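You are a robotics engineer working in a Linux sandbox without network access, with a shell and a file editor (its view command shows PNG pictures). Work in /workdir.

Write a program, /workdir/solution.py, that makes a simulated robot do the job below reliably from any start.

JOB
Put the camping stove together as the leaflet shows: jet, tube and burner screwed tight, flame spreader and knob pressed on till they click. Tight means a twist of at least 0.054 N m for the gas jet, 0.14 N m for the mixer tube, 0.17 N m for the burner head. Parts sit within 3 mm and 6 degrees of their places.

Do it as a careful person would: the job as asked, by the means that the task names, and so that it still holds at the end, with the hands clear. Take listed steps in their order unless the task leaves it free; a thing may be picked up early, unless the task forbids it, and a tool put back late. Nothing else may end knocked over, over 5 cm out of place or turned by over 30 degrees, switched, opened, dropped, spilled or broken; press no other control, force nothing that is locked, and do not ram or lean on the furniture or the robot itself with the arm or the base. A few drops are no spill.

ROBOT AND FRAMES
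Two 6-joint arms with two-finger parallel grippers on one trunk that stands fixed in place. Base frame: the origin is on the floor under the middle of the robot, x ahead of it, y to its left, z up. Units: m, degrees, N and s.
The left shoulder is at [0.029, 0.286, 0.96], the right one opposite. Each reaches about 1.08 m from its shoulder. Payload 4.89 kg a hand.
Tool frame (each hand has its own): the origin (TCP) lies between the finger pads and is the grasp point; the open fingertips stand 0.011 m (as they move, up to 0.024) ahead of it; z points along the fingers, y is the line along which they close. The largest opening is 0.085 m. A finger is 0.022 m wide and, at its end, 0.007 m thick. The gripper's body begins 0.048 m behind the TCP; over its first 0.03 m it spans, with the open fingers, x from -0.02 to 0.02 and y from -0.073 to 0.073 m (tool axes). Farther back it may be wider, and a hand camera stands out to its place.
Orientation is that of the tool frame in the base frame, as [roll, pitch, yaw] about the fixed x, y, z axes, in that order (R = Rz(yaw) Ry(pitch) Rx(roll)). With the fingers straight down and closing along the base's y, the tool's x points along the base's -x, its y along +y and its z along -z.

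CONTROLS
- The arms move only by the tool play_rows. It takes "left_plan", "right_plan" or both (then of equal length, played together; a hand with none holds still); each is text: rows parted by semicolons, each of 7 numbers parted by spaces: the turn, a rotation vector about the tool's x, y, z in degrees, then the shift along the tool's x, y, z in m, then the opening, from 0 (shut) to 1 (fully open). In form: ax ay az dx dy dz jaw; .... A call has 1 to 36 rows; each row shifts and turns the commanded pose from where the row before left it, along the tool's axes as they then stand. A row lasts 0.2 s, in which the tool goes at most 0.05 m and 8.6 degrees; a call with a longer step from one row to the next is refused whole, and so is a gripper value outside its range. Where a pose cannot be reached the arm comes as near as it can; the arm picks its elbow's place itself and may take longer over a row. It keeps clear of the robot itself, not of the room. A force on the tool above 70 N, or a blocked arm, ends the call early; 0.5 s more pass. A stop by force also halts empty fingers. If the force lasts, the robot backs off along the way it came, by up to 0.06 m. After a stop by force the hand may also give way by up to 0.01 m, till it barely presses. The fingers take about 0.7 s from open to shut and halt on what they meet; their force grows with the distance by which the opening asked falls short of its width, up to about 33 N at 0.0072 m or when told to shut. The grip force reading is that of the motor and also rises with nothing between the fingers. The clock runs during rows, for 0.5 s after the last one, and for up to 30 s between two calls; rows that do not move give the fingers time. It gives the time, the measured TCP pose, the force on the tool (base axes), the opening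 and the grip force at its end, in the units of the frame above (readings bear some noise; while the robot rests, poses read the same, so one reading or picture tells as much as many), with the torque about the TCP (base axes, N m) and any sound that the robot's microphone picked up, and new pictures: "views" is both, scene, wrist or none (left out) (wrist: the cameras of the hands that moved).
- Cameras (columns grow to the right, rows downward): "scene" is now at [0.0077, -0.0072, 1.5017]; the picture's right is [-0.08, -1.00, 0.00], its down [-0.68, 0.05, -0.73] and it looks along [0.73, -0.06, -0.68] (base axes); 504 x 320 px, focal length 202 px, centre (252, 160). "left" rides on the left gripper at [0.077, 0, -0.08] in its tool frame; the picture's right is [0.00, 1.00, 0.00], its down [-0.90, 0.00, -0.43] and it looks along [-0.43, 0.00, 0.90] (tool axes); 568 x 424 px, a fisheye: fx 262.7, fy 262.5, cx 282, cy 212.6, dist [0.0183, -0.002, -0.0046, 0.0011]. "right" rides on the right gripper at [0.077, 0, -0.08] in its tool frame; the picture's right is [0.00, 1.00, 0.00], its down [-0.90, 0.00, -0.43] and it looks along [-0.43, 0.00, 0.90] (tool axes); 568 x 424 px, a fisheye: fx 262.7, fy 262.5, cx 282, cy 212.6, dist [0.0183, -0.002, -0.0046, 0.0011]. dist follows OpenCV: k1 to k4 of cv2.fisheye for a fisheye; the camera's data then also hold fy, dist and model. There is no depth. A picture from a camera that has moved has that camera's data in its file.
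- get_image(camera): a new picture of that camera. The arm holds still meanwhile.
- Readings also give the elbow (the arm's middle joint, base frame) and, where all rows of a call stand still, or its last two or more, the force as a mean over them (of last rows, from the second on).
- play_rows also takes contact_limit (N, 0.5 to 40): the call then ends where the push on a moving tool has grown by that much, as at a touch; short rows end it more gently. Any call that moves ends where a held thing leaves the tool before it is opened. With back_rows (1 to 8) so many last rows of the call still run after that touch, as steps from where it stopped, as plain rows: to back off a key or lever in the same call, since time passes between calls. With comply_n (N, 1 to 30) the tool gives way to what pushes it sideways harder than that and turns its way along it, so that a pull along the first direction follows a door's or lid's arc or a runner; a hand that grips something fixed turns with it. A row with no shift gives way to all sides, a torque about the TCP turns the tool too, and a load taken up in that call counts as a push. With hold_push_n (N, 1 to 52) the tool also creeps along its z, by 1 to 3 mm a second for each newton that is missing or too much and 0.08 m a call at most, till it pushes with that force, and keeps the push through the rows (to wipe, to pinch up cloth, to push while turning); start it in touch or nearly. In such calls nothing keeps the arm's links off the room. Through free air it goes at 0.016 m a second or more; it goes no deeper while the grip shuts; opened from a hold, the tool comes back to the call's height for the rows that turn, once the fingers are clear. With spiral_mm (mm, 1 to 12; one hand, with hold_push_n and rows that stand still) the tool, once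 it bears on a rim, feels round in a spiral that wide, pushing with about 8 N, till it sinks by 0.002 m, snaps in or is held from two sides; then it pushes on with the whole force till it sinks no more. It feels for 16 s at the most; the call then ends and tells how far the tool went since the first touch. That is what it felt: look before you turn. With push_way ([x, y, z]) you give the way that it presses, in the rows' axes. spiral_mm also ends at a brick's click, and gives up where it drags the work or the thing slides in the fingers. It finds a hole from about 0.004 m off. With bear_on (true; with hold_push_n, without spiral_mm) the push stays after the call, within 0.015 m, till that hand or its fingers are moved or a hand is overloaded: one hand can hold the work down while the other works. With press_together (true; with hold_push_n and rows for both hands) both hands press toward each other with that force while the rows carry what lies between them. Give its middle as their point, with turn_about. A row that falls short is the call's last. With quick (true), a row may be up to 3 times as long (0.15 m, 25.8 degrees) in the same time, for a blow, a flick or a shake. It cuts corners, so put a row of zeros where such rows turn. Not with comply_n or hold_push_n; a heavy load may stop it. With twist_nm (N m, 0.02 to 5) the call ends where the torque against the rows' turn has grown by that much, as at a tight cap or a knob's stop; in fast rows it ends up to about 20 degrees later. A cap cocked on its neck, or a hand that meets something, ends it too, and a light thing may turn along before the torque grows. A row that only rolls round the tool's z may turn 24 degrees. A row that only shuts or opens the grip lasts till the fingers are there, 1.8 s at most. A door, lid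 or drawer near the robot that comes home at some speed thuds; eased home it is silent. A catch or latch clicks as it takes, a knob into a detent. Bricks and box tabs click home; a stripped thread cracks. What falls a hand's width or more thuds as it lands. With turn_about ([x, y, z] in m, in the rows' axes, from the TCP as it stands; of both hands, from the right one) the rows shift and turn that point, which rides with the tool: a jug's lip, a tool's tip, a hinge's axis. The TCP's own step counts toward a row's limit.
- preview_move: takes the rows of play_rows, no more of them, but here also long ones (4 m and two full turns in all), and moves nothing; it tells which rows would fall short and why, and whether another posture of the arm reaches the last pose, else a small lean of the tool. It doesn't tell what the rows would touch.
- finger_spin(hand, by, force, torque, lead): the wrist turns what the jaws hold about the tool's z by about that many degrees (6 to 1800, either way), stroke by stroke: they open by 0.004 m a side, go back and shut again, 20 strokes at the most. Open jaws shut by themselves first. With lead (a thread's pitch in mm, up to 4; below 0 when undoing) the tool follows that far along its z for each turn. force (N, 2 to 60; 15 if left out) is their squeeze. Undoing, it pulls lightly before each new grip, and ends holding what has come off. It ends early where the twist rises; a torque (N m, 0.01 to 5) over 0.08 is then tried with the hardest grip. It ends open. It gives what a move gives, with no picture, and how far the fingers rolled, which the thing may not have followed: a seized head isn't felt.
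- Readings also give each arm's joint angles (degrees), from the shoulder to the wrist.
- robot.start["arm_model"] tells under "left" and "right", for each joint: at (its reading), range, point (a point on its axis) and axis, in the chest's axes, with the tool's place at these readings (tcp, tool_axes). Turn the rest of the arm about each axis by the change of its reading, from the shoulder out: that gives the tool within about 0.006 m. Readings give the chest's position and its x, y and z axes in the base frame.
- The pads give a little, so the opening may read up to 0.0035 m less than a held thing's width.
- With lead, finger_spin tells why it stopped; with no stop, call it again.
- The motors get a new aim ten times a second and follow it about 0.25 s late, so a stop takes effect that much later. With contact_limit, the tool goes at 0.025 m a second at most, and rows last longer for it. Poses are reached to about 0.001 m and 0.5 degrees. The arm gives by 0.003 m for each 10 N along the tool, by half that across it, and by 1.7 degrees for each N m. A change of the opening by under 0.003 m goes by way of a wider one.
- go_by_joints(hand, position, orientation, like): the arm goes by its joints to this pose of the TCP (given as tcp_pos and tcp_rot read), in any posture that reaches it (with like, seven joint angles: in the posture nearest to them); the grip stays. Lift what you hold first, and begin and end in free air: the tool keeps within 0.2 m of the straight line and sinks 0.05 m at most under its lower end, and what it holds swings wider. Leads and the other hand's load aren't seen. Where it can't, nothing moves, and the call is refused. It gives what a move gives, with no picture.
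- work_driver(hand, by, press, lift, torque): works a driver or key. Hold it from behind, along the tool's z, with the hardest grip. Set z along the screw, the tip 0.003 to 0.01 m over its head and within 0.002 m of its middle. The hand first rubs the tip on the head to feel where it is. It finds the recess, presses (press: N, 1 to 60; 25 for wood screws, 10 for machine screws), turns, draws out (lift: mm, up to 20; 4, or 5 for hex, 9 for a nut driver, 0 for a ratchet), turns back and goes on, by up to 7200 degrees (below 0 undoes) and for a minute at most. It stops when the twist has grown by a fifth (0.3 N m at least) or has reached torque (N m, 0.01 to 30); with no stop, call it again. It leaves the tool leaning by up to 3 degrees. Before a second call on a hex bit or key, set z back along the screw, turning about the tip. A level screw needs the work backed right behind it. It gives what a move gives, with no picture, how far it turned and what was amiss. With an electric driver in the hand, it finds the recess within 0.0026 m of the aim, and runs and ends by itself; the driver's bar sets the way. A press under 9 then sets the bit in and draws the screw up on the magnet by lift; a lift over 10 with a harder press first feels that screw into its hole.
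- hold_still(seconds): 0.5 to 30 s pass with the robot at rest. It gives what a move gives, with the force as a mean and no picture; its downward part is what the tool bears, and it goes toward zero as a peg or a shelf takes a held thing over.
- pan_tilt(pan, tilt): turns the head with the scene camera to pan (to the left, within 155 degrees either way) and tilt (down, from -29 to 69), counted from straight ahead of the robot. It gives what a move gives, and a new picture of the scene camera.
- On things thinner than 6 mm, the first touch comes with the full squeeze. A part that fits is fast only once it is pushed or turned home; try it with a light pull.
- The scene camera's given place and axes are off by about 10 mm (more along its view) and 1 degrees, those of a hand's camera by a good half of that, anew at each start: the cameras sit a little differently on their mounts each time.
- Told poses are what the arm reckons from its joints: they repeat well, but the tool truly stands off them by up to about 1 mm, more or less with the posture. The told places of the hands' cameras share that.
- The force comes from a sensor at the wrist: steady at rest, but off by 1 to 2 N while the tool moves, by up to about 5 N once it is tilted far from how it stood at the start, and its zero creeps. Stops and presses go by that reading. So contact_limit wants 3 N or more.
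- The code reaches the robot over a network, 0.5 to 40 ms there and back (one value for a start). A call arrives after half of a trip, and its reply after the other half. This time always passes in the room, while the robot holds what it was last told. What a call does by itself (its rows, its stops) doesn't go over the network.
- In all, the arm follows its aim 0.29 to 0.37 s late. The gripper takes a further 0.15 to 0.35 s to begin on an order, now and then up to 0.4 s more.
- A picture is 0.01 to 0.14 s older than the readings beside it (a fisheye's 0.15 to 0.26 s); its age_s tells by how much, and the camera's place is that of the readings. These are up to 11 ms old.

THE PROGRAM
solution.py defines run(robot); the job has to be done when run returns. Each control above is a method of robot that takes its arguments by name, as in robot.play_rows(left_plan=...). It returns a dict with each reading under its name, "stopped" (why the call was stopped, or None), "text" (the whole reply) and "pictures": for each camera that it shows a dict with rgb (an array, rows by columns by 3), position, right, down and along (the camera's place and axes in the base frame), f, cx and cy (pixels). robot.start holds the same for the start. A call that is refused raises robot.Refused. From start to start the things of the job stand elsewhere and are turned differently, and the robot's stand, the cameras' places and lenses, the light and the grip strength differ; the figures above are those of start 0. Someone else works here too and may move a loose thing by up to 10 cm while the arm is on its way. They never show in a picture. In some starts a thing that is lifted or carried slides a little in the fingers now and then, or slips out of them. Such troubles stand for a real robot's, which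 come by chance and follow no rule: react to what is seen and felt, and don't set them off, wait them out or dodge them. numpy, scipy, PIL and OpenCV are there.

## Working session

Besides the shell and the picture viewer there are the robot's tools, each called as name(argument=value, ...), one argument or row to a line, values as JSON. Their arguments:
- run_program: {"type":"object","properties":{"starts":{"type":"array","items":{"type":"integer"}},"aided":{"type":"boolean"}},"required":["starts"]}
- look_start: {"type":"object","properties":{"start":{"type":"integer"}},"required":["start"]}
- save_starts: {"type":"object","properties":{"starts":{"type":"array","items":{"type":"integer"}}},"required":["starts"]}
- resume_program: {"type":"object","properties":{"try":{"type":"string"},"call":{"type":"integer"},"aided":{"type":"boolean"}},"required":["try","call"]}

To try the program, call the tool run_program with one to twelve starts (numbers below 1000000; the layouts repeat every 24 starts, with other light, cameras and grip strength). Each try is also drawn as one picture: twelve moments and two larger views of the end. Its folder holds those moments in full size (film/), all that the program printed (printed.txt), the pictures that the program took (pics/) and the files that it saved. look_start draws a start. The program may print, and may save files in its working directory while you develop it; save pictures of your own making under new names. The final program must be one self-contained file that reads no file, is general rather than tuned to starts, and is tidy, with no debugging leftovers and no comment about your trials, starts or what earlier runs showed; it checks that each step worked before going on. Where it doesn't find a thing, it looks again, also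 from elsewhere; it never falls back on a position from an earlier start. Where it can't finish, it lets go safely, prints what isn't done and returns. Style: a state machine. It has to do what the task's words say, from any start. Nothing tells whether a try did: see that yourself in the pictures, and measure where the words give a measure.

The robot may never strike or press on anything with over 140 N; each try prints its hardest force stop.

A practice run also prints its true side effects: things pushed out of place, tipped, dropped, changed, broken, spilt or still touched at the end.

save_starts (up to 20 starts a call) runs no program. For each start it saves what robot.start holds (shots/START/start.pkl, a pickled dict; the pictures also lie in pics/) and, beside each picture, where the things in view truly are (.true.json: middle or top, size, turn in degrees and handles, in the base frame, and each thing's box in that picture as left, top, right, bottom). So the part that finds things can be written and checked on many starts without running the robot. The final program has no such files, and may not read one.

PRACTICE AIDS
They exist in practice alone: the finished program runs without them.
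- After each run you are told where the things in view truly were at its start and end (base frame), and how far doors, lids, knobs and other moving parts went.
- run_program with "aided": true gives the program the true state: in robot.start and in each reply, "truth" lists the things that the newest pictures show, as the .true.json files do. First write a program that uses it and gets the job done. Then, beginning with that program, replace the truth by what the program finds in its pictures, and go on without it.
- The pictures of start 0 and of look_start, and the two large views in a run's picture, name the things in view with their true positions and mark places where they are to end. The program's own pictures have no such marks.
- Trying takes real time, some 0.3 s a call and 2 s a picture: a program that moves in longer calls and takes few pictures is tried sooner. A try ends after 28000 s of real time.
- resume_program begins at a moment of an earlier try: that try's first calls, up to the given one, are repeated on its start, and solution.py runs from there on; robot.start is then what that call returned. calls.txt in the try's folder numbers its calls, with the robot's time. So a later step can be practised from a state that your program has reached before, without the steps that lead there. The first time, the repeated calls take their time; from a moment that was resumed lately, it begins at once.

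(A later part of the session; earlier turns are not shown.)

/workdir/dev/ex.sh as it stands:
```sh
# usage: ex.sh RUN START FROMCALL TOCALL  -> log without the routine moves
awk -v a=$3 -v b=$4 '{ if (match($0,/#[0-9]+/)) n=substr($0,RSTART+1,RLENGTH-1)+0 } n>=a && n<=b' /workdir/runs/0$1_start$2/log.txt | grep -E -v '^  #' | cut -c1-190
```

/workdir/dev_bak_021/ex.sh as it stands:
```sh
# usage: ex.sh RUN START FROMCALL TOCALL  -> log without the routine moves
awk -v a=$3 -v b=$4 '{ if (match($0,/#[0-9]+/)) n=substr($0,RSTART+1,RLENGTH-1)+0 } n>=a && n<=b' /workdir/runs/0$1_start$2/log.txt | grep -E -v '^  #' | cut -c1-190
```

run_program(
  starts=[10,14,15,17],
  aided=true,
)

```text
start 10: the program ran to its end; ended at 552 s after 246 calls; force stops 0; side effects: none; picture: runs/023_start10/film.png
truly, at the start (base frame, m): pot support middle [0.832, -0.211, 0.805], turned 180.0 degrees; pot support middle [0.832, -0.263, 0.805], turned 180.0 degrees; pot support middle [0.832, -0.315, 0.805], turned 180.0 degrees; priming dish middle [0.617, -0.137, 0.744], turned 2.0 degrees; wick ring middle [0.773, 0.201, 0.745], turned -87.0 degrees; air collar middle [0.89, -0.101, 0.758], turned 0.0 degrees; wind guard middle [0.693, 0.199, 0.749], turned -37.0 degrees; gas jet middle [0.632, -0.001, 0.746], turned 88.0 degrees; mixer tube middle [0.901, -0.238, 0.774], turned 42.0 degrees; burner head middle [0.763, -0.233, 0.766], turned 56.0 degrees; flame spreader middle [0.668, -0.333, 0.762], turned -45.0 degrees; valve knob middle [0.743, -0.334, 0.76], turned -54.0 degrees; stove base middle [0.774, -0.1, 0.77], turned -90.0 degrees; stove kit board middle [0.775, -0.1, 0.754], turned -90.0 degrees
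truly, at the end (base frame, m): pot support middle [0.759, -0.139, 0.816], turned -120.0 degrees; pot support middle [0.757, -0.061, 0.816], turned 120.0 degrees; pot support middle [0.826, -0.099, 0.816], turned 0.0 degrees; priming dish middle [0.617, -0.137, 0.744], turned 2.0 degrees; wick ring middle [0.773, 0.201, 0.745], turned -87.0 degrees; air collar middle [0.89, -0.101, 0.758], turned 0.0 degrees; wind guard middle [0.693, 0.199, 0.749], turned -37.0 degrees; gas jet middle [0.632, -0.001, 0.746], turned 88.0 degrees; mixer tube middle [0.901, -0.238, 0.774], turned 42.0 degrees; burner head middle [0.763, -0.233, 0.766], turned 56.0 degrees; flame spreader middle [0.668, -0.333, 0.762], turned -45.0 degrees; valve knob middle [0.743, -0.334, 0.76], turned -54.0 degrees
The stove is put together.

start 14: the program ran to its end; ended at 517 s after 233 calls; force stops 0; side effects: none; picture: runs/023_start14/film.png
truly, at the start (base frame, m): pot support middle [0.832, -0.111, 0.805], turned 180.0 degrees; pot support middle [0.832, -0.163, 0.805], turned 180.0 degrees; pot support middle [0.832, -0.215, 0.805], turned 180.0 degrees; priming dish middle [0.616, 0.007, 0.744], turned 97.0 degrees; wick ring middle [0.79, 0.304, 0.745], turned -179.0 degrees; air collar middle [0.639, 0.069, 0.755], turned 121.0 degrees; wind guard middle [0.658, 0.293, 0.749], turned 146.0 degrees; gas jet middle [0.717, 0.295, 0.746], turned 22.0 degrees; mixer tube middle [0.873, 0.112, 0.774], turned 117.0 degrees; burner head middle [0.913, -0.265, 0.757], turned 159.0 degrees; flame spreader middle [0.666, -0.223, 0.762], turned -114.0 degrees; stove base middle [0.774, 0.0, 0.77], turned -90.0 degrees; stove kit board middle [0.775, 0.0, 0.754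], turned -90.0 degrees
truly, at the end (base frame, m): pot support middle [0.755, -0.024, 0.816], turned -121.0 degrees; pot support middle [0.755, 0.055, 0.816], turned 119.0 degrees; pot support middle [0.823, 0.012, 0.816], turned -1.0 degrees; priming dish middle [0.616, 0.007, 0.744], turned 97.0 degrees; wick ring middle [0.79, 0.304, 0.745], turned -179.0 degrees; air collar middle [0.639, 0.069, 0.755], turned 122.0 degrees; wind guard middle [0.658, 0.293, 0.749], turned 146.0 degrees; gas jet middle [0.717, 0.295, 0.746], turned 22.0 degrees; mixer tube middle [0.873, 0.112, 0.774], turned 118.0 degrees; burner head middle [0.913, -0.265, 0.757], turned 159.0 degrees; flame spreader middle [0.666, -0.223, 0.762], turned -114.0 degrees; valve knob middle [0.903, -0.045, 0.76], turned 105.0 degrees; door middle [0.15, -0.672, 0.999], turned to 0.0 degrees (shut 0.0, open 100.0)
truly, parts that move: door turns from 0 (shut) to 100 (open) degrees: 0 at the start, 0 to 0 on the way, 0 at the end
check: the stove is not where it was
The stove is put together.

start 15: the program ran to its end; ended at 472 s after 218 calls; force stops 0; side effects: none; picture: runs/023_start15/film.png
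truly, at the start (base frame, m): pot support middle [0.882, -0.261, 0.805], turned 180.0 degrees; pot support middle [0.882, -0.313, 0.805], turned 180.0 degrees; pot support middle [0.882, -0.365, 0.805], turned 180.0 degrees; priming dish middle [0.676, -0.137, 0.75], turned 42.0 degrees; wick ring middle [0.752, 0.051, 0.756], turned 142.0 degrees; air collar middle [0.729, 0.149, 0.747], turned -35.0 degrees; wind guard middle [0.86, 0.132, 0.749], turned -79.0 degrees; gas jet middle [0.798, 0.079, 0.76], turned 170.0 degrees; mixer tube middle [0.771, -0.034, 0.774], turned 90.0 degrees; burner head middle [0.941, -0.157, 0.766], turned 105.0 degrees; flame spreader middle [0.671, -0.22, 0.751], turned 101.0 degrees; valve knob middle [0.727, -0.413, 0.749], turned -12.0 degrees; stove base middle [0.824, -0.15, 0.77], turned -90.0 degrees
truly, at the end (base frame, m): pot support middle [0.808, -0.188, 0.816], turned -121.0 degrees; pot support middle [0.808, -0.11, 0.816], turned 119.0 degrees; priming dish middle [0.676, -0.137, 0.75], turned 42.0 degrees; wick ring middle [0.752, 0.051, 0.756], turned 142.0 degrees; air collar middle [0.729, 0.149, 0.747], turned -35.0 degrees; wind guard middle [0.86, 0.132, 0.749], turned -79.0 degrees; gas jet middle [0.798, 0.079, 0.76], turned 170.0 degrees; mixer tube middle [0.771, -0.034, 0.774], turned 90.0 degrees; burner head middle [0.941, -0.157, 0.766], turned 105.0 degrees; flame spreader middle [0.671, -0.22, 0.751], turned 101.0 degrees; valve knob middle [0.727, -0.413, 0.749], turned -12.0 degrees
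The stove is put together.

start 17: the program ran to its end; ended at 962 s after 431 calls; force stops 0; side effects: none; picture: runs/023_start17/film.png
truly, at the start (base frame, m): pot support middle [0.932, -0.161, 0.805], turned 180.0 degrees; pot support middle [0.932, -0.213, 0.805], turned 180.0 degrees; pot support middle [0.932, -0.265, 0.805], turned 180.0 degrees; priming dish middle [0.73, 0.033, 0.751], turned 100.0 degrees; wick ring middle [0.828, 0.231, 0.745], turned 156.0 degrees; air collar middle [0.746, -0.059, 0.758], turned 136.0 degrees; wind guard middle [0.95, 0.075, 0.76], turned -90.0 degrees; gas jet middle [0.814, 0.124, 0.76], turned 144.0 degrees; mixer tube middle [0.752, 0.243, 0.763], turned -55.0 degrees; burner head middle [0.85, -0.224, 0.766], turned 174.0 degrees; flame spreader middle [0.829, -0.355, 0.751], turned -120.0 degrees; valve knob middle [0.729, -0.16, 0.749], turned 142.0 degrees; stove base middle [0.874, -0.05, 0.77], turned -90.0 degrees; stove kit board middle [0.875, -0.05, 0.754], turned -90.0 degrees
truly, at the end (base frame, m): pot support middle [0.926, -0.054, 0.816], turned -1.0 degrees; pot support middle [0.859, -0.089, 0.816], turned -121.0 degrees; pot support middle [0.861, -0.011, 0.816], turned 119.0 degrees; priming dish middle [0.73, 0.033, 0.751], turned 100.0 degrees; wick ring middle [0.831, 0.23, 0.745], turned 153.0 degrees; air collar middle [0.746, -0.059, 0.758], turned 136.0 degrees; wind guard middle [0.95, 0.075, 0.76], turned -90.0 degrees; gas jet middle [0.819, 0.131, 0.757], turned 146.0 degrees; mixer tube middle [0.752, 0.243, 0.763], turned -55.0 degrees; burner head middle [0.85, -0.224, 0.766], turned 174.0 degrees; flame spreader middle [0.829, -0.355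, 0.751], turned -120.0 degrees; valve knob middle [0.729, -0.16, 0.749], turned 142.0 degrees; door middle [0.25, -0.722, 0.999], turned to 0.0 degrees (shut 0.0, open 100.0)
truly, parts that move: door turns from 0 (shut) to 100 (open) degrees: 0 at the start, 0 to 0 on the way, 0 at the end
inspect: the pot support is no longer where it was
inspect: the pot support is no longer where it was
inspect: the pot support is no longer where it was
inspect: the pot support is no longer where it was
The stove is put together.
```

```bash
cd /workdir/dev; for s in 14 17; do sh ex.sh 23 $s 45 999 | grep -v -E '^@(choose|pick)|plan rough|still True' | cut -c1-175; echo; done
```

```text
@survey #53 pot support left
  stove [780.45  -0.26 751.56] yaw -0.0 share 0.41 ([0.774, 0.0, 0.77], -90.0)
  supports [687 128 753]t90y-10 [ 820 -213  805]t0y0 [827 269 749]t98y-10 [(0.699, 0.126, 0.752, 90), (0.832, -0.215, 0.805, 1), (0.838, 0.268, 0.75, 99)]
  cpu 34
@inspect #82 pot support right
  refit True [ 820.36 -213.91  805.75] tilt 0 score 0.44 sh 0.12 ([0.832, -0.215, 0.805], 1)
  plan right c0.3 tilt 0/0 roll 5/-160 open 15/15 held [  0.     0.   112.62] to 0
@insert #98 pot support right
  stove [779.95  -0.05 751.44] yaw 0.0 share 0.38 ([0.774, 0.0, 0.77], -90.0)
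  LOWER pot support offset [0. 0. 0.] miss [-0.45  0.44  0.2 ] push [ 0.2 -0.1  0.8] aimed 12.0
@check #110 pot support right
  stove [779.86   0.11 751.18] yaw 0.0 share 0.35 ([0.774, 0.0, 0.77], -90.0)
  seated True [[0.826, 0.0, 0.816], 0, [0.762, 0.87]]
@inspect #118 pot support left
  refit True [827.03 269.38 749.94] tilt 99 score 0.64 sh 0.46 ([0.838, 0.268, 0.75], 99)
  plan left c4.9 tilt 44/55 roll -62/-48 open 28/28 held [28.16 -2.   47.22] to 120
@insert #133 pot support left
  SLID [ 0.5  -0.04 -0.17] [-0.02 -0.44  0.05] now [756.3   39.26 852.55] 1 [[0.756, 0.04, 0.852], 2]
  stove [781.24   0.14 752.18] yaw 0.3 share 0.34 ([0.774, 0.0, 0.77], -90.0)
  LOWER pot support offset [0. 0. 0.] miss [0.61 0.05 0.06] push [ 1.2 -0.3  0.8] aimed 12.0
@check #143 pot support left
TROUBLE check the stove is not where it was
@recover #150 pot support left
@survey #153 pot support left
  stove [777.41  14.86 751.44] yaw -1.4 share 0.37 ([0.771, 0.015, 0.77], -91.0)
  supports [749  65 816]t0y-61 [687 128 753]t90y-10 [(0.699, 0.126, 0.752, 90), (0.755, 0.054, 0.816, 2), (0.823, 0.012, 0.816, 2)]
  stove [777.25  14.89 750.84] yaw -1.5 share 0.34 ([0.771, 0.015, 0.77], -91.0)
  seated True [[0.755, 0.054, 0.816], 2, [0.761, 0.871]]
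  cpu 38
@check #190 pot support right
  stove [777.05  14.82 751.03] yaw -1.5 share 0.36 ([0.771, 0.015, 0.77], -91.0)
  seated True [[0.755, 0.054, 0.816], 2, [0.761, 0.871]]
@inspect #197 pot support right
  refit True [686.85 128.28 753.25] tilt 90 score 0.49 sh 0.36 ([0.699, 0.126, 0.752], 90)
  plan right c5.1 tilt 40/50 roll -51/-126 open 28/28 held [-31.13  -2.    60.04] to 240
@insert #213 pot support right
  SLID [-0.88 -0.2   0.58] [ 0.06 -0.86  0.14] now [753.8  -24.74 852.39] 1 [[0.754, -0.025, 0.854], 0]
  stove [777.33  15.05 751.4 ] yaw -1.5 share 0.35 ([0.771, 0.015, 0.77], -91.0)
  LOWER pot support offset [0. 0. 0.] miss [-0.24 -0.11 -1.95] push [-0.5 -1.   3.7] aimed 12.0
@check #225 pot support right
  stove [777.36  15.1  751.1 ] yaw -1.3 share 0.33 ([0.771, 0.015, 0.77], -91.0)
  seated True [[0.755, -0.024, 0.816], 3, [0.761, 0.871]]
@finish #232  right
END

@survey #57 pot support right
  stove [879.59 -50.27 750.71] yaw -0.2 share 0.40 ([0.874, -0.05, 0.77], -90.0)
  supports [ 919 -264  804]t0y-0 [833 152 760]t100y-46 [801 221 748]t98y-14 [(0.813, 0.219, 0.749, 98), (0.841, 0.144, 0.762, 100), (0.932, -0.265, 0.805, 1)]
  cpu 33
@inspect #88 pot support left
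  refit True [832.71 152.07 761.07] tilt 100 score 0.47 sh 0.38 ([0.841, 0.144, 0.762], 100)
  plan left c5.6 tilt 40/60 roll -39/77 open 28/28 held [38.63 -2.   48.72] to 0
@insert #105 pot support left
  SLID [-0.25 -0.24  0.62] [-0.04 -0.17 -0.21] now [925.54 -51.69 852.85] 0 [[0.926, -0.05, 0.853], 0]
  stove [879.73 -50.53 751.11] yaw -0.0 share 0.37 ([0.874, -0.05, 0.77], -90.0)
  LOWER pot support offset [0. 0. 0.] miss [ 0.71 -0.44 -0.33] push [ 0.2 -0.3  1.6] aimed 12.0
@check #117 pot support left
  stove [881.94 -51.88 751.15] yaw -1.5 share 0.37 ([0.876, -0.052, 0.77], -91.0)
  seated True [[0.926, -0.054, 0.816], 3, [0.761, 0.871]]
@inspect #125 pot support right
  refit False [ 919.48 -264.22  804.65] tilt 0 score 0.44 sh 0.12 ([0.932, -0.265, 0.805], 1)
TROUBLE inspect the pot support is no longer where it was
@recover #132 pot support right
@survey #135 pot support right
  stove [881.55 -51.49 750.67] yaw -1.3 share 0.37 ([0.876, -0.052, 0.77], -91.0)
  supports [801 221 749]t98y-14 [ 919 -264  804]t0y-0 [(0.813, 0.219, 0.749, 98), (0.926, -0.054, 0.816, 3), (0.932, -0.265, 0.805, 1)]
  cpu 32
@inspect #165 pot support right
  refit True [ 919.48 -264.22  804.65] tilt 0 score 0.44 sh 0.13 ([0.932, -0.265, 0.805], 1)
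  plan right c0.4 tilt 0/0 roll 1/81 open 15/15 held [  0.     0.   112.62] to 120
@insert #181 pot support right
  stove [881.6 -52.  750.4] yaw -1.5 share 0.37 ([0.876, -0.052, 0.77], -91.0)
  LOWER pot support offset [0. 0. 0.] miss [-0.17  0.1   0.15] push [-0.2 -0.2  1.1] aimed 12.0
@check #192 pot support right
  stove [881.51 -51.84 750.97] yaw -1.5 share 0.37 ([0.876, -0.052, 0.77], -91.0)
  seated True [[0.861, -0.011, 0.816], 2, [0.762, 0.871]]
@inspect #200 pot support left
  refit True [801.54 221.57 748.7 ] tilt 98 score 0.55 sh 0.44 ([0.813, 0.219, 0.749], 98)
  plan left c25.5 tilt 3/5 roll 99/-67 open 28/28 held [-35.9    2.    22.51] to ('down', array([821.79, 196.64, 752.15]), 90)
@set_down #215 pot support left
  LOWER pot support offset 0 miss [ 0.28 -0.28  0.14] push [0.6 0.1 1.4] aimed 0.0
@inspect #225 pot support right
  refit True [794.04 149.96 752.15] tilt 90 score 0.43 sh 0.36 ([0.784, 0.156, 0.752], 90)
  plan right c15.2 tilt 40/50 roll -29/71 open 28/28 held [-23.47   2.    53.61] to ('down', array([ 919.48, -264.22,  750.65]), 0)
@set_down #242 pot support right
  SLID [-0.98  0.26  0.17] [-0.08 -0.43 -0.02] now [ 931.66 -264.22  840.54] 0 [[0.932, -0.263, 0.838], 1]
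  LOWER pot support offset [0. 0. 0.] miss [0.18 0.14 2.74] push [0.  0.3 1.1] aimed 12.0
@inspect #256 pot support right
  refit False [ 919.48 -264.22  804.65] tilt 0 score 0.25 sh 0.10 ([0.934, -0.262, 0.805], 3)
TROUBLE inspect the pot support is no longer where it was
@recover #263 pot support right
@survey #266 pot support right
  stove [881.56 -51.8  750.79] yaw -1.4 share 0.37 ([0.876, -0.052, 0.77], -91.0)
  supports [ 919 -264  804]t0y-0 [(0.861, -0.011, 0.816, 2), (0.926, -0.054, 0.816, 3), (0.934, -0.262, 0.805, 3)]
  stove [881.66 -51.82 750.86] yaw -1.3 share 0.37 ([0.876, -0.052, 0.77], -91.0)
  seated False [[0.934, -0.262, 0.805], 3, [0.75, 0.86]]
  cpu 36
@inspect #303 pot support right
  refit False [ 919.48 -264.22  804.65] tilt 0 score 0.24 sh 0.08 ([0.934, -0.262, 0.805], 3)
TROUBLE inspect the pot support is no longer where it was
@recover #310 pot support right
@survey #313 pot support right
  stove [881.4  -52.04 750.69] yaw -1.5 share 0.38 ([0.876, -0.052, 0.77], -91.0)
  supports [1032  190  753]t76y28 [(0.861, -0.011, 0.816, 2), (0.926, -0.054, 0.816, 3), (0.934, -0.262, 0.805, 3)]
  stove [881.67 -51.85 750.61] yaw -1.3 share 0.36 ([0.876, -0.052, 0.77], -91.0)
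  seated False [[0.934, -0.262, 0.805], 3, [0.75, 0.86]]
  cpu 36
@inspect #351 pot support left
  refit False [1032.77  190.51  753.76] tilt 76 score -0.01 sh 0.07 ([0.861, -0.011, 0.816], 2)
TROUBLE inspect the pot support is no longer where it was
@recover #358 pot support left
@survey #361 pot support left
  stove [881.66 -51.53 750.51] yaw -1.3 share 0.36 ([0.876, -0.052, 0.77], -91.0)
  supports [ 919 -264  804]t0y-0 [(0.861, -0.011, 0.816, 2), (0.926, -0.054, 0.816, 3), (0.934, -0.262, 0.805, 3)]
  stove [881.39 -51.76 750.56] yaw -1.2 share 0.36 ([0.876, -0.052, 0.77], -91.0)
  seated False [[0.861, -0.011, 0.816], 2, [0.762, 0.871]]
  cpu 38
@inspect #397 pot support right
  refit True [ 919.48 -264.22  804.65] tilt 0 score 0.24 sh 0.08 ([0.934, -0.262, 0.805], 3)
  plan right c0.0 tilt 0/0 roll 1/-46 open 15/15 held [  0.     0.   112.62] to 240
@insert #411 pot support right
  stove [881.66 -51.57 750.58] yaw -1.3 share 0.35 ([0.876, -0.052, 0.77], -91.0)
  LOWER pot support offset [0. 0. 0.] miss [-0.14  0.11  0.07] push [ 0.3 -0.2  1.1] aimed 12.0
@check #423 pot support right
  stove [881.58 -51.7  750.53] yaw -1.2 share 0.34 ([0.876, -0.052, 0.77], -91.0)
  seated True [[0.859, -0.089, 0.816], 2, [0.761, 0.871]]
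@finish #430  right
END
```

```bash
cd /workdir; ls; ls dev; wc -l dev/{head,shapes,kit,view,see,motion,plan,job}.py
```

```text
__pycache__
dev
dev_bak_020
dev_bak_021
pics
runs
shots
solution.py
start0
tab.py
ba0.py
base0.py
build.sh
cam.py
debug.py
e1.py
e10.py
e2.py
e3.py
e4.py
e5.py
e5lib.py
e6.py
e7.py
e8.py
e9.py
ed.py
ex.sh
f1.py
f2.py
f3.py
f4.py
f5.py
f6.py
he0.npy
head.py
job.py
kit.py
l.sh
lib.py
motion.py
plan.py
rec.py
ref
refcal.py
s1.py
s10.py
s2.py
s3.py
s4.py
s4p.py
s5.py
s6.py
s7.py
s8.py
s9.py
s9p.py
see.py
shapes.py
sum.py
t1.py
t10.py
t2.py
t3.py
t3s.py
t4.py
t5.py
t6.py
t7.py
t8.py
t9.py
tp.py
view.py
w.py
zfix.py
   63 dev/head.py
  191 dev/shapes.py
  132 dev/kit.py
  157 dev/view.py
  472 dev/see.py
  163 dev/motion.py
  335 dev/plan.py
  373 dev/job.py
 1886 total
```

```bash
cd /workdir/dev; cat job.py
```

```text
# ---------------------------------------------------------------- the job

STATIONS = ((0.80, 0.27), (0.80, 0.09)), ((0.68, 0.33), (0.68, 0.12)), ((0.87, 0.36), (0.84, 0.16))
STATION_HEIGHT = 0.945
PECKS = [np.zeros(3)] + [radius * MM * heading(way) for radius, count in ((0.9, 4), (1.7, 8), (2.6, 8))
                         for way in (0, 180, 90, 270, 45, 225, 135, 315)[:count]]
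MOST_SETBACKS, MOST_MOVES = 7, 12


class Job:
    """The state machine: each state is a method that returns the next one."""

    def __init__(self, robot):
        self.troubles = Trouble, robot.Refused
        self.arms = [Arm(robot, 'left'), Arm(robot, 'right')]
        self.arm = self.arms[0]     # the arm at work
        self.bench = None
        self.move = None            # the move under way
        self.held = None            # the part in the hand, in the tool's frame
        self.fast = False           # whether the part of this step is tight or has clicked
        self.touched = False        # whether it has been in the hand
        self.setbacks = self.moves = self.sweeps = 0

    def run(self):
        state = self.begin
        while state:
            try:
                state = state()
            except self.troubles as trouble:
                print(f'{state.__name__}: {trouble}')
                self.setbacks += 1
                state = None if state == self.finish else self.finish if self.setbacks > MOST_SETBACKS + 1 else self.recover
        undone = [step.part.name for step in STEPS if not self.bench or step not in self.bench.done]
        print('Not done: ' + ', '.join(undone) if undone else 'The stove is put together.')

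    @property
    def step(self):
        return STEPS[len(self.bench.done)]

    # ---- states

    def begin(self):
        for arm in self.arms:
            arm.move(arm.home)
        return self.survey

    def survey(self):
        """Looks over the whole table for the stove and the loose parts."""
        views = []
        for arm in self.arms:
            self.take_turn(arm)
            for (x, y), way in zip(STATIONS[self.sweeps % len(STATIONS)], (1, -1)):
                self.go(arm.posed(np.array([x, y * arm.sign - 0.03, STATION_HEIGHT]), -UP, -120 * way), FULL_OPENING)
                views += arm.look_round((-120 * way, 0, 120 * way))
        self.sweeps += 1
        self.bench = self.bench or first_sight(views, self.arms)
        self.bench.find_stove(views)
        close = self.look_at(self.place().middle) if self.touched else []
        if self.step.part.round:
            self.bench.find_parts(views + close, self.step if self.touched else None)
        else:
            self.bench.find_supports(views + close)
        if close and self.is_seated(close):
            self.bench.loose[self.step] = self.place()
        return self.choose

    def choose(self):
        """Takes up the next step and picks the arm that looks at its part."""
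        if len(self.bench.done) == len(STEPS):
            return self.finish
        if self.step not in self.bench.loose:
            raise Trouble(f'the {self.step.part.name} is not to be seen')
        if self.bench.is_placed(self.step):
            return self.check
        self.move = self.plan(roughly=True)
        place = self.bench.loose[self.step].p
        self.take_turn(self.move.arm if self.move else min(self.arms, key=lambda arm: np.linalg.norm(arm.shoulder - place)))
        return self.inspect

    def inspect(self):
        """Looks closely at the part and plans its move."""
        self.moves += 1
        if self.moves > MOST_MOVES:
            raise Trouble(f'no headway with the {self.step.part.name}')
        if not self.bench.refit(self.step, self.look_at(self.bench.loose[self.step].middle), self.setbacks):
            raise Trouble(f'the {self.step.part.name} is no longer where it was')
        if self.bench.is_placed(self.step):
            return self.check
        self.move = self.plan()
        if not self.move:
            raise Trouble(f'no way to take the {self.step.part.name}')
        if self.move.arm is not self.arm:
            self.take_turn(self.move.arm)
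            return self.inspect
        return self.pick

    def pick(self):
        """Takes the part and lifts it."""
        pick, arm = self.move.pick, self.arm
        self.go(hover(pick.at), pick.opening, rest=3)
        if not self.bench.still_there(pick.thing, arm.look()) and self.moves < MOST_MOVES / 2:
            return self.inspect
        self.touched, self.fast = True, False
        self.take(pick)
        drift = arm.pose().see(pick.at)
        self.held = pick.at.see(pick.thing).moved(drift.p * (1, 0, 1), turn_of(drift.R) * (0, 1, 0), np.zeros(3))
        arm.move(hover(arm.aim), step=0.008)
        self.check_grip(pick.thing.shape)
        return self.insert if self.move.socket else self.set_down

    def set_down(self):
        """Leaves the part where it can be taken anew."""
        self.put(self.move.put)
        self.bench.loose[self.step] = self.move.put.thing
        return self.choose

    def insert(self):
        """Sets the part on its place on the stove, trying round about where it doesn't go on at once."""
        socket, bench, planned = self.move.socket, self.bench, self.bench.stove.see(self.move.put.at)
        put = self.peck(socket, lambda: Stop(bench.stove.carry(socket.place(socket.loose)), bench.stove.carry(planned), self.move.put.opening))
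        self.let_go(put, (socket.rim - socket.loose) * MM)
        bench.loose[self.step] = put.thing
        self.fast = 'snap' in self.arm.heard
        return self.check if socket is self.step else self.choose

    def check(self):
        """Looks whether the part is on its place, and sees to it that it is fast."""
        step = self.step
        if not self.is_seated(self.look_at(self.place().middle)):
            raise Trouble(f'the {step.part.name} is not on its place')
        if not self.fast and (step.twist or step.clicks):
            return self.screw if step.twist else self.press
        self.bench.mark_done(step)
        self.fast, self.touched, self.setbacks, self.moves = False, False, 0, 0
        return self.choose

    def screw(self):
        """Runs the part down its thread stroke by stroke, and tightens it."""
        step, bench = self.step, self.bench
        strokes = plan_strokes(bench.stove.carry(step.place(step.seat)), self.arms, bench.terrain(step), self.arm)
        if not strokes:
            raise Trouble(f'no way to turn the {step.part.name}')
        arm, start, stroke = strokes
        if arm is not self.arm:
            self.take_turn(arm)
            return self.check
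        centre, left_over = start.thing.p, (step.loose - step.seat) * MM
        self.go(hover(start.at), start.opening)
        for turned in range(0, THREAD_TURN + 720, stroke):
            at = start.at.moved(left_over * max(1 - turned / THREAD_TURN, 0) * UP)
            self.take(Stop(start.thing, at, start.opening))
            if self.stroke(step, centre, stroke):
                self.fast = True
                self.let_go(start, 0, pressed=3 * MM)
                return self.check
            arm.release(start.opening, 1.5 * MM)
            arm.swing(arm.roll(at) - arm.roll(arm.aim), centre)
        raise Trouble(f'the {step.part.name} does not get tight')

    def press(self):
        """Takes hold of the part again and pushes it home."""
        step, bench = self.step, self.bench
        thing = bench.stove.carry(step.place(step.loose))
        move = plan_move(thing, [thing], self.arms, bench.terrain(step), self.arm)
        if not move:
            raise Trouble(f'no way to press the {step.part.name}')
        self.take_turn(move.arm)
        self.go(hover(move.pick.at), move.pick.opening)
        self.take(move.pick)
        for push in (8, 16, 28):
            self.arm.follow([], rest=6, **self.arm.pushing(push))
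            self.fast = 'snap' in self.arm.heard
            if self.fast:
                break
        self.let_go(move.pick, 0, pressed=push * 0.3 * MM)
        if not self.fast:
            raise Trouble(f'the {step.part.name} does not click')
        return self.check

    def recover(self):
        """Gets the hand empty and clear, then starts afresh from what is to be seen."""
        arm = self.arm
        arm.aim = arm.pose()
        holding, width = self.held, float(arm.read('width'))
        if self.bench:
            self.bench.mishaps.append(arm.aim)
        if holding and arm.holds(holding.shape) and self.setbacks <= MOST_SETBACKS:
            arm.move(hover(arm.aim, 0.5), step=0.008)
            self.put(self.move.pick)
        elif self.bench:
            self.let_go(Stop(None, arm.aim, min(width + 0.008, FULL_OPENING)), 0.02)
        return self.finish if self.setbacks >= MOST_SETBACKS else self.survey

    def finish(self):
        self.go(self.arm.home, FULL_OPENING)

    # ---- what the states are made of

    def take_turn(self, arm):
        """Sends the other arm out of the way."""
        if arm is not self.arm:
            self.go(self.arm.home, FULL_OPENING)
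            self.arm = arm

    def go(self, goal, opening=None, rest=1):
        """Takes the tool to a pose, over all that is in the way."""
        arm = self.arm
        if not self.bench:
            arm.opening = opening
            arm.move(goal, rest=rest)
        elif self.held:
            arm.follow(route(arm, goal, self.bench.terrain(self.step), self.held.shape.width, self.held, step=0.022), rest)
            self.check_grip(self.held.shape)
        else:
            poses = route(arm, goal, self.bench.terrain(), max(opening, arm.opening))
            arm.follow(poses, rest, opening=opening)

    def look_at(self, point):
        """Pictures of a place from three sides."""
        arm = self.arm
        rolls = np.array([-120, 0, 120]) * (1 if arm.roll(arm.aim) < 0 else -1)
        at = viewpoint(arm, point, self.bench.terrain())
        if not at:
            raise Trouble('no way to look there')
        self.go(arm.posed(at.p, at.axis, rolls[0]), FULL_OPENING)
        return arm.look_round(rolls)

    def place(self):
        """Where this step's part should be by now, once it is on the stove."""
        step = self.step
        return self.bench.stove.carry(step.place(step.seat if self.fast else (step.seat + step.loose) / 2))

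    def is_seated(self, views):
        self.bench.refit_stove(views)
        return self.bench.is_seated(self.step, self.place(), views, self.setbacks)

    def plan(self, roughly=False):
        """The next move of this step's part: onto the stove, or else to where it can be taken better."""
        bench, step = self.bench, self.step
        if step.part is SUPPORT:
            return (choose_support if roughly else plan_support)(bench, step, self.arms, self.arm)
        thing, goal, terrain = bench.loose[step], bench.stove.carry(step.place(step.loose)), bench.terrain(step)
        move = plan_move(thing, [goal], self.arms, terrain, self.arm)
        if move:
            move.socket = step
        if roughly or move and move.cost < FAIR_COST:
            return move
        return plan_set_down(thing, goal, self.arms, terrain, self.arm, move.cost if move else np.inf) or move

    def take(self, stop):
        """Lowers the open fingers round a part and shuts them."""
        arm, part = self.arm, stop.thing.shape
        if np.linalg.norm(arm.aim.p - stop.at.p) > HOVER / 2:
            arm.settle(hover(stop.at, 0.8))
            arm.feel(arm.aim.moved(stop.at.p - hover(stop.at, 0.8).p), force=7)
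        else:
            arm.settle(stop.at)
        if np.linalg.norm(arm.pose().p - stop.at.p) > 2.5 * MM:
            raise Trouble(f'something is in the way at the {part.name}')
        if part is FALLEN_SUPPORT:
            arm.feel(hover(stop.at, -0.1), force=4)
        arm.grip(max(part.width - part.squeeze, 0))
        arm.heard = ''
        self.check_grip(part)

    def check_grip(self, part):
        if not self.arm.holds(part):
            raise Trouble(f'the {part.name} is not in the hand')

    def holding_at(self, put, rise):
        """The tool's pose that has the held part a height over its goal."""
        part = put.at.carry(self.held)
        turn = np.degrees(np.cross(part.axis, put.thing.axis))
        return put.at.moved(put.thing.p - part.p + rise * UP, turn, part.p)

    def height_over(self, put):
        return self.arm.pose().carry(self.held).p[2] - put.thing.p[2]

    def lower(self, put, rise, offset=0, aimed=np.inf):
        """Lowers the held part onto its goal, pressing on while it gives but is higher than aimed; gives the push on it."""
        arm = self.arm
        arm.settle(self.holding_at(put, rise).moved(offset), self.held.p)
        idle, height = arm.read('wrist_force'), np.inf
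        for force in (5, 8, 8, 8):
            arm.feel(arm.aim.moved(-(self.height_over(put) + 4 * MM) * UP), force)
            self.check_grip(self.held.shape)
            before, height = height, self.height_over(put)
            if height < aimed or height > before - 1.5 * MM:
                break
        return arm.read('wrist_force') - idle

    def put(self, stop):
        """Sets the held part down on the table, or a support in its holder."""
        self.go(self.holding_at(stop, HOVER))
        if stop.thing.shape is SUPPORT:
            self.peck(STEPS[-1], lambda: stop)
        else:
            self.lower(stop, 0.02)
            if self.height_over(stop) > 0.012:
                raise Trouble(f'something is under the {self.held.shape.name}')
        self.let_go(stop, 0)

    def line_up(self, put, rise):
        """Brings the held part a height over its goal, and looks how it sits in the hand and where the stove is."""
        arm, bench = self.arm, self.bench
        over, views = self.holding_at(put, rise), []
        for at in (other_side(arm, over, self.held, bench.terrain(self.step)), over):
            self.go(at, rest=3)
            views.append(arm.look())
        self.held = in_hand(self.held, views)
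        for view in views:
            view.mask(view.hand.carry(self.held))
        if np.linalg.norm((put.thing.p - bench.stove.p)[:2]) < 0.09:
            bench.refit_stove(views)

    def peck(self, socket, aim):
        """Lowers the held part into the place that `aim` gives. Where it sticks it is tried the way it was pushed, or round about."""
        rise, offsets, pushed = (socket.rim - socket.loose + 3) * MM, list(PECKS), False
        for count in range(len(PECKS) + 8):
            if count % 5 == 0:
                self.line_up(aim(), rise + 9 * MM)
                put = aim()
                inside = self.feel_rim(put, rise) - 2 * MM if socket.part is JET else (socket.stuck - socket.loose - 3) * MM
            offset = offset + 0.6 * MM * unit(push * (1, 1, 0)) if pushed else offsets.pop(0)
            push = self.lower(put, rise, offset, inside)
            if self.height_over(put) < inside:
                return put
            pushed = np.hypot(*push[:2]) > 1.2 and count % 5 < 4
            self.rise_to(put, rise)
            if not offsets:
                break
        raise Trouble(f'the {self.held.shape.name} does not go in')

    def feel_rim(self, put, rise):
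        """The height at which the held jet touches beside its hole, into which it sinks too little for reckoning to tell."""
        heights = []
        for side in (5 * MM, -5 * MM):
            self.lower(put, rise + 3 * MM, side * self.arm.aim.R[:, 1])
            heights.append(self.height_over(put))
            self.rise_to(put, max(rise, heights[-1] + 3 * MM))
        if max(heights) < 0:
            raise Trouble('the gas jet sits askew in the hand')
        return max(heights)

    def rise_to(self, put, rise):
        self.arm.move(self.arm.aim.moved((rise - self.height_over(put)) * UP), step=0.01, rest=0)

    def let_go(self, stop, clear, pressed=MM):
        """Opens the fingers and draws them up, past a height over the place."""
        arm, self.held = self.arm, None
        arm.release(stop.opening, pressed)
        arm.move(hover(arm.aim, max(1, clear / HOVER + 0.3)), step=0.012)

    def stroke(self, step, centre, degrees):
        """Turns the gripped part: fast till it bears, then bit by bit. Tells whether it is tight."""
        arm = self.arm
        idle, end = arm.twist(centre), arm.roll(arm.aim) + degrees
        while end - arm.roll(arm.aim) > 4:
            if not arm.swing(end - arm.roll(arm.aim), centre, twist_nm=min(step.twist / 2, 0.08), **arm.pushing(4)):
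                break
            for count in range(int((end - arm.roll(arm.aim)) / 3)):
                arm.swing(3, centre, rest=2, **arm.pushing(4 + 50 * step.twist))
                if arm.twist(centre) - idle > step.twist:
                    return True
                if count > 7 and arm.twist(centre) - idle < step.twist / 2:
                    break
        return False


def run(robot):
    Job(robot).run()
```

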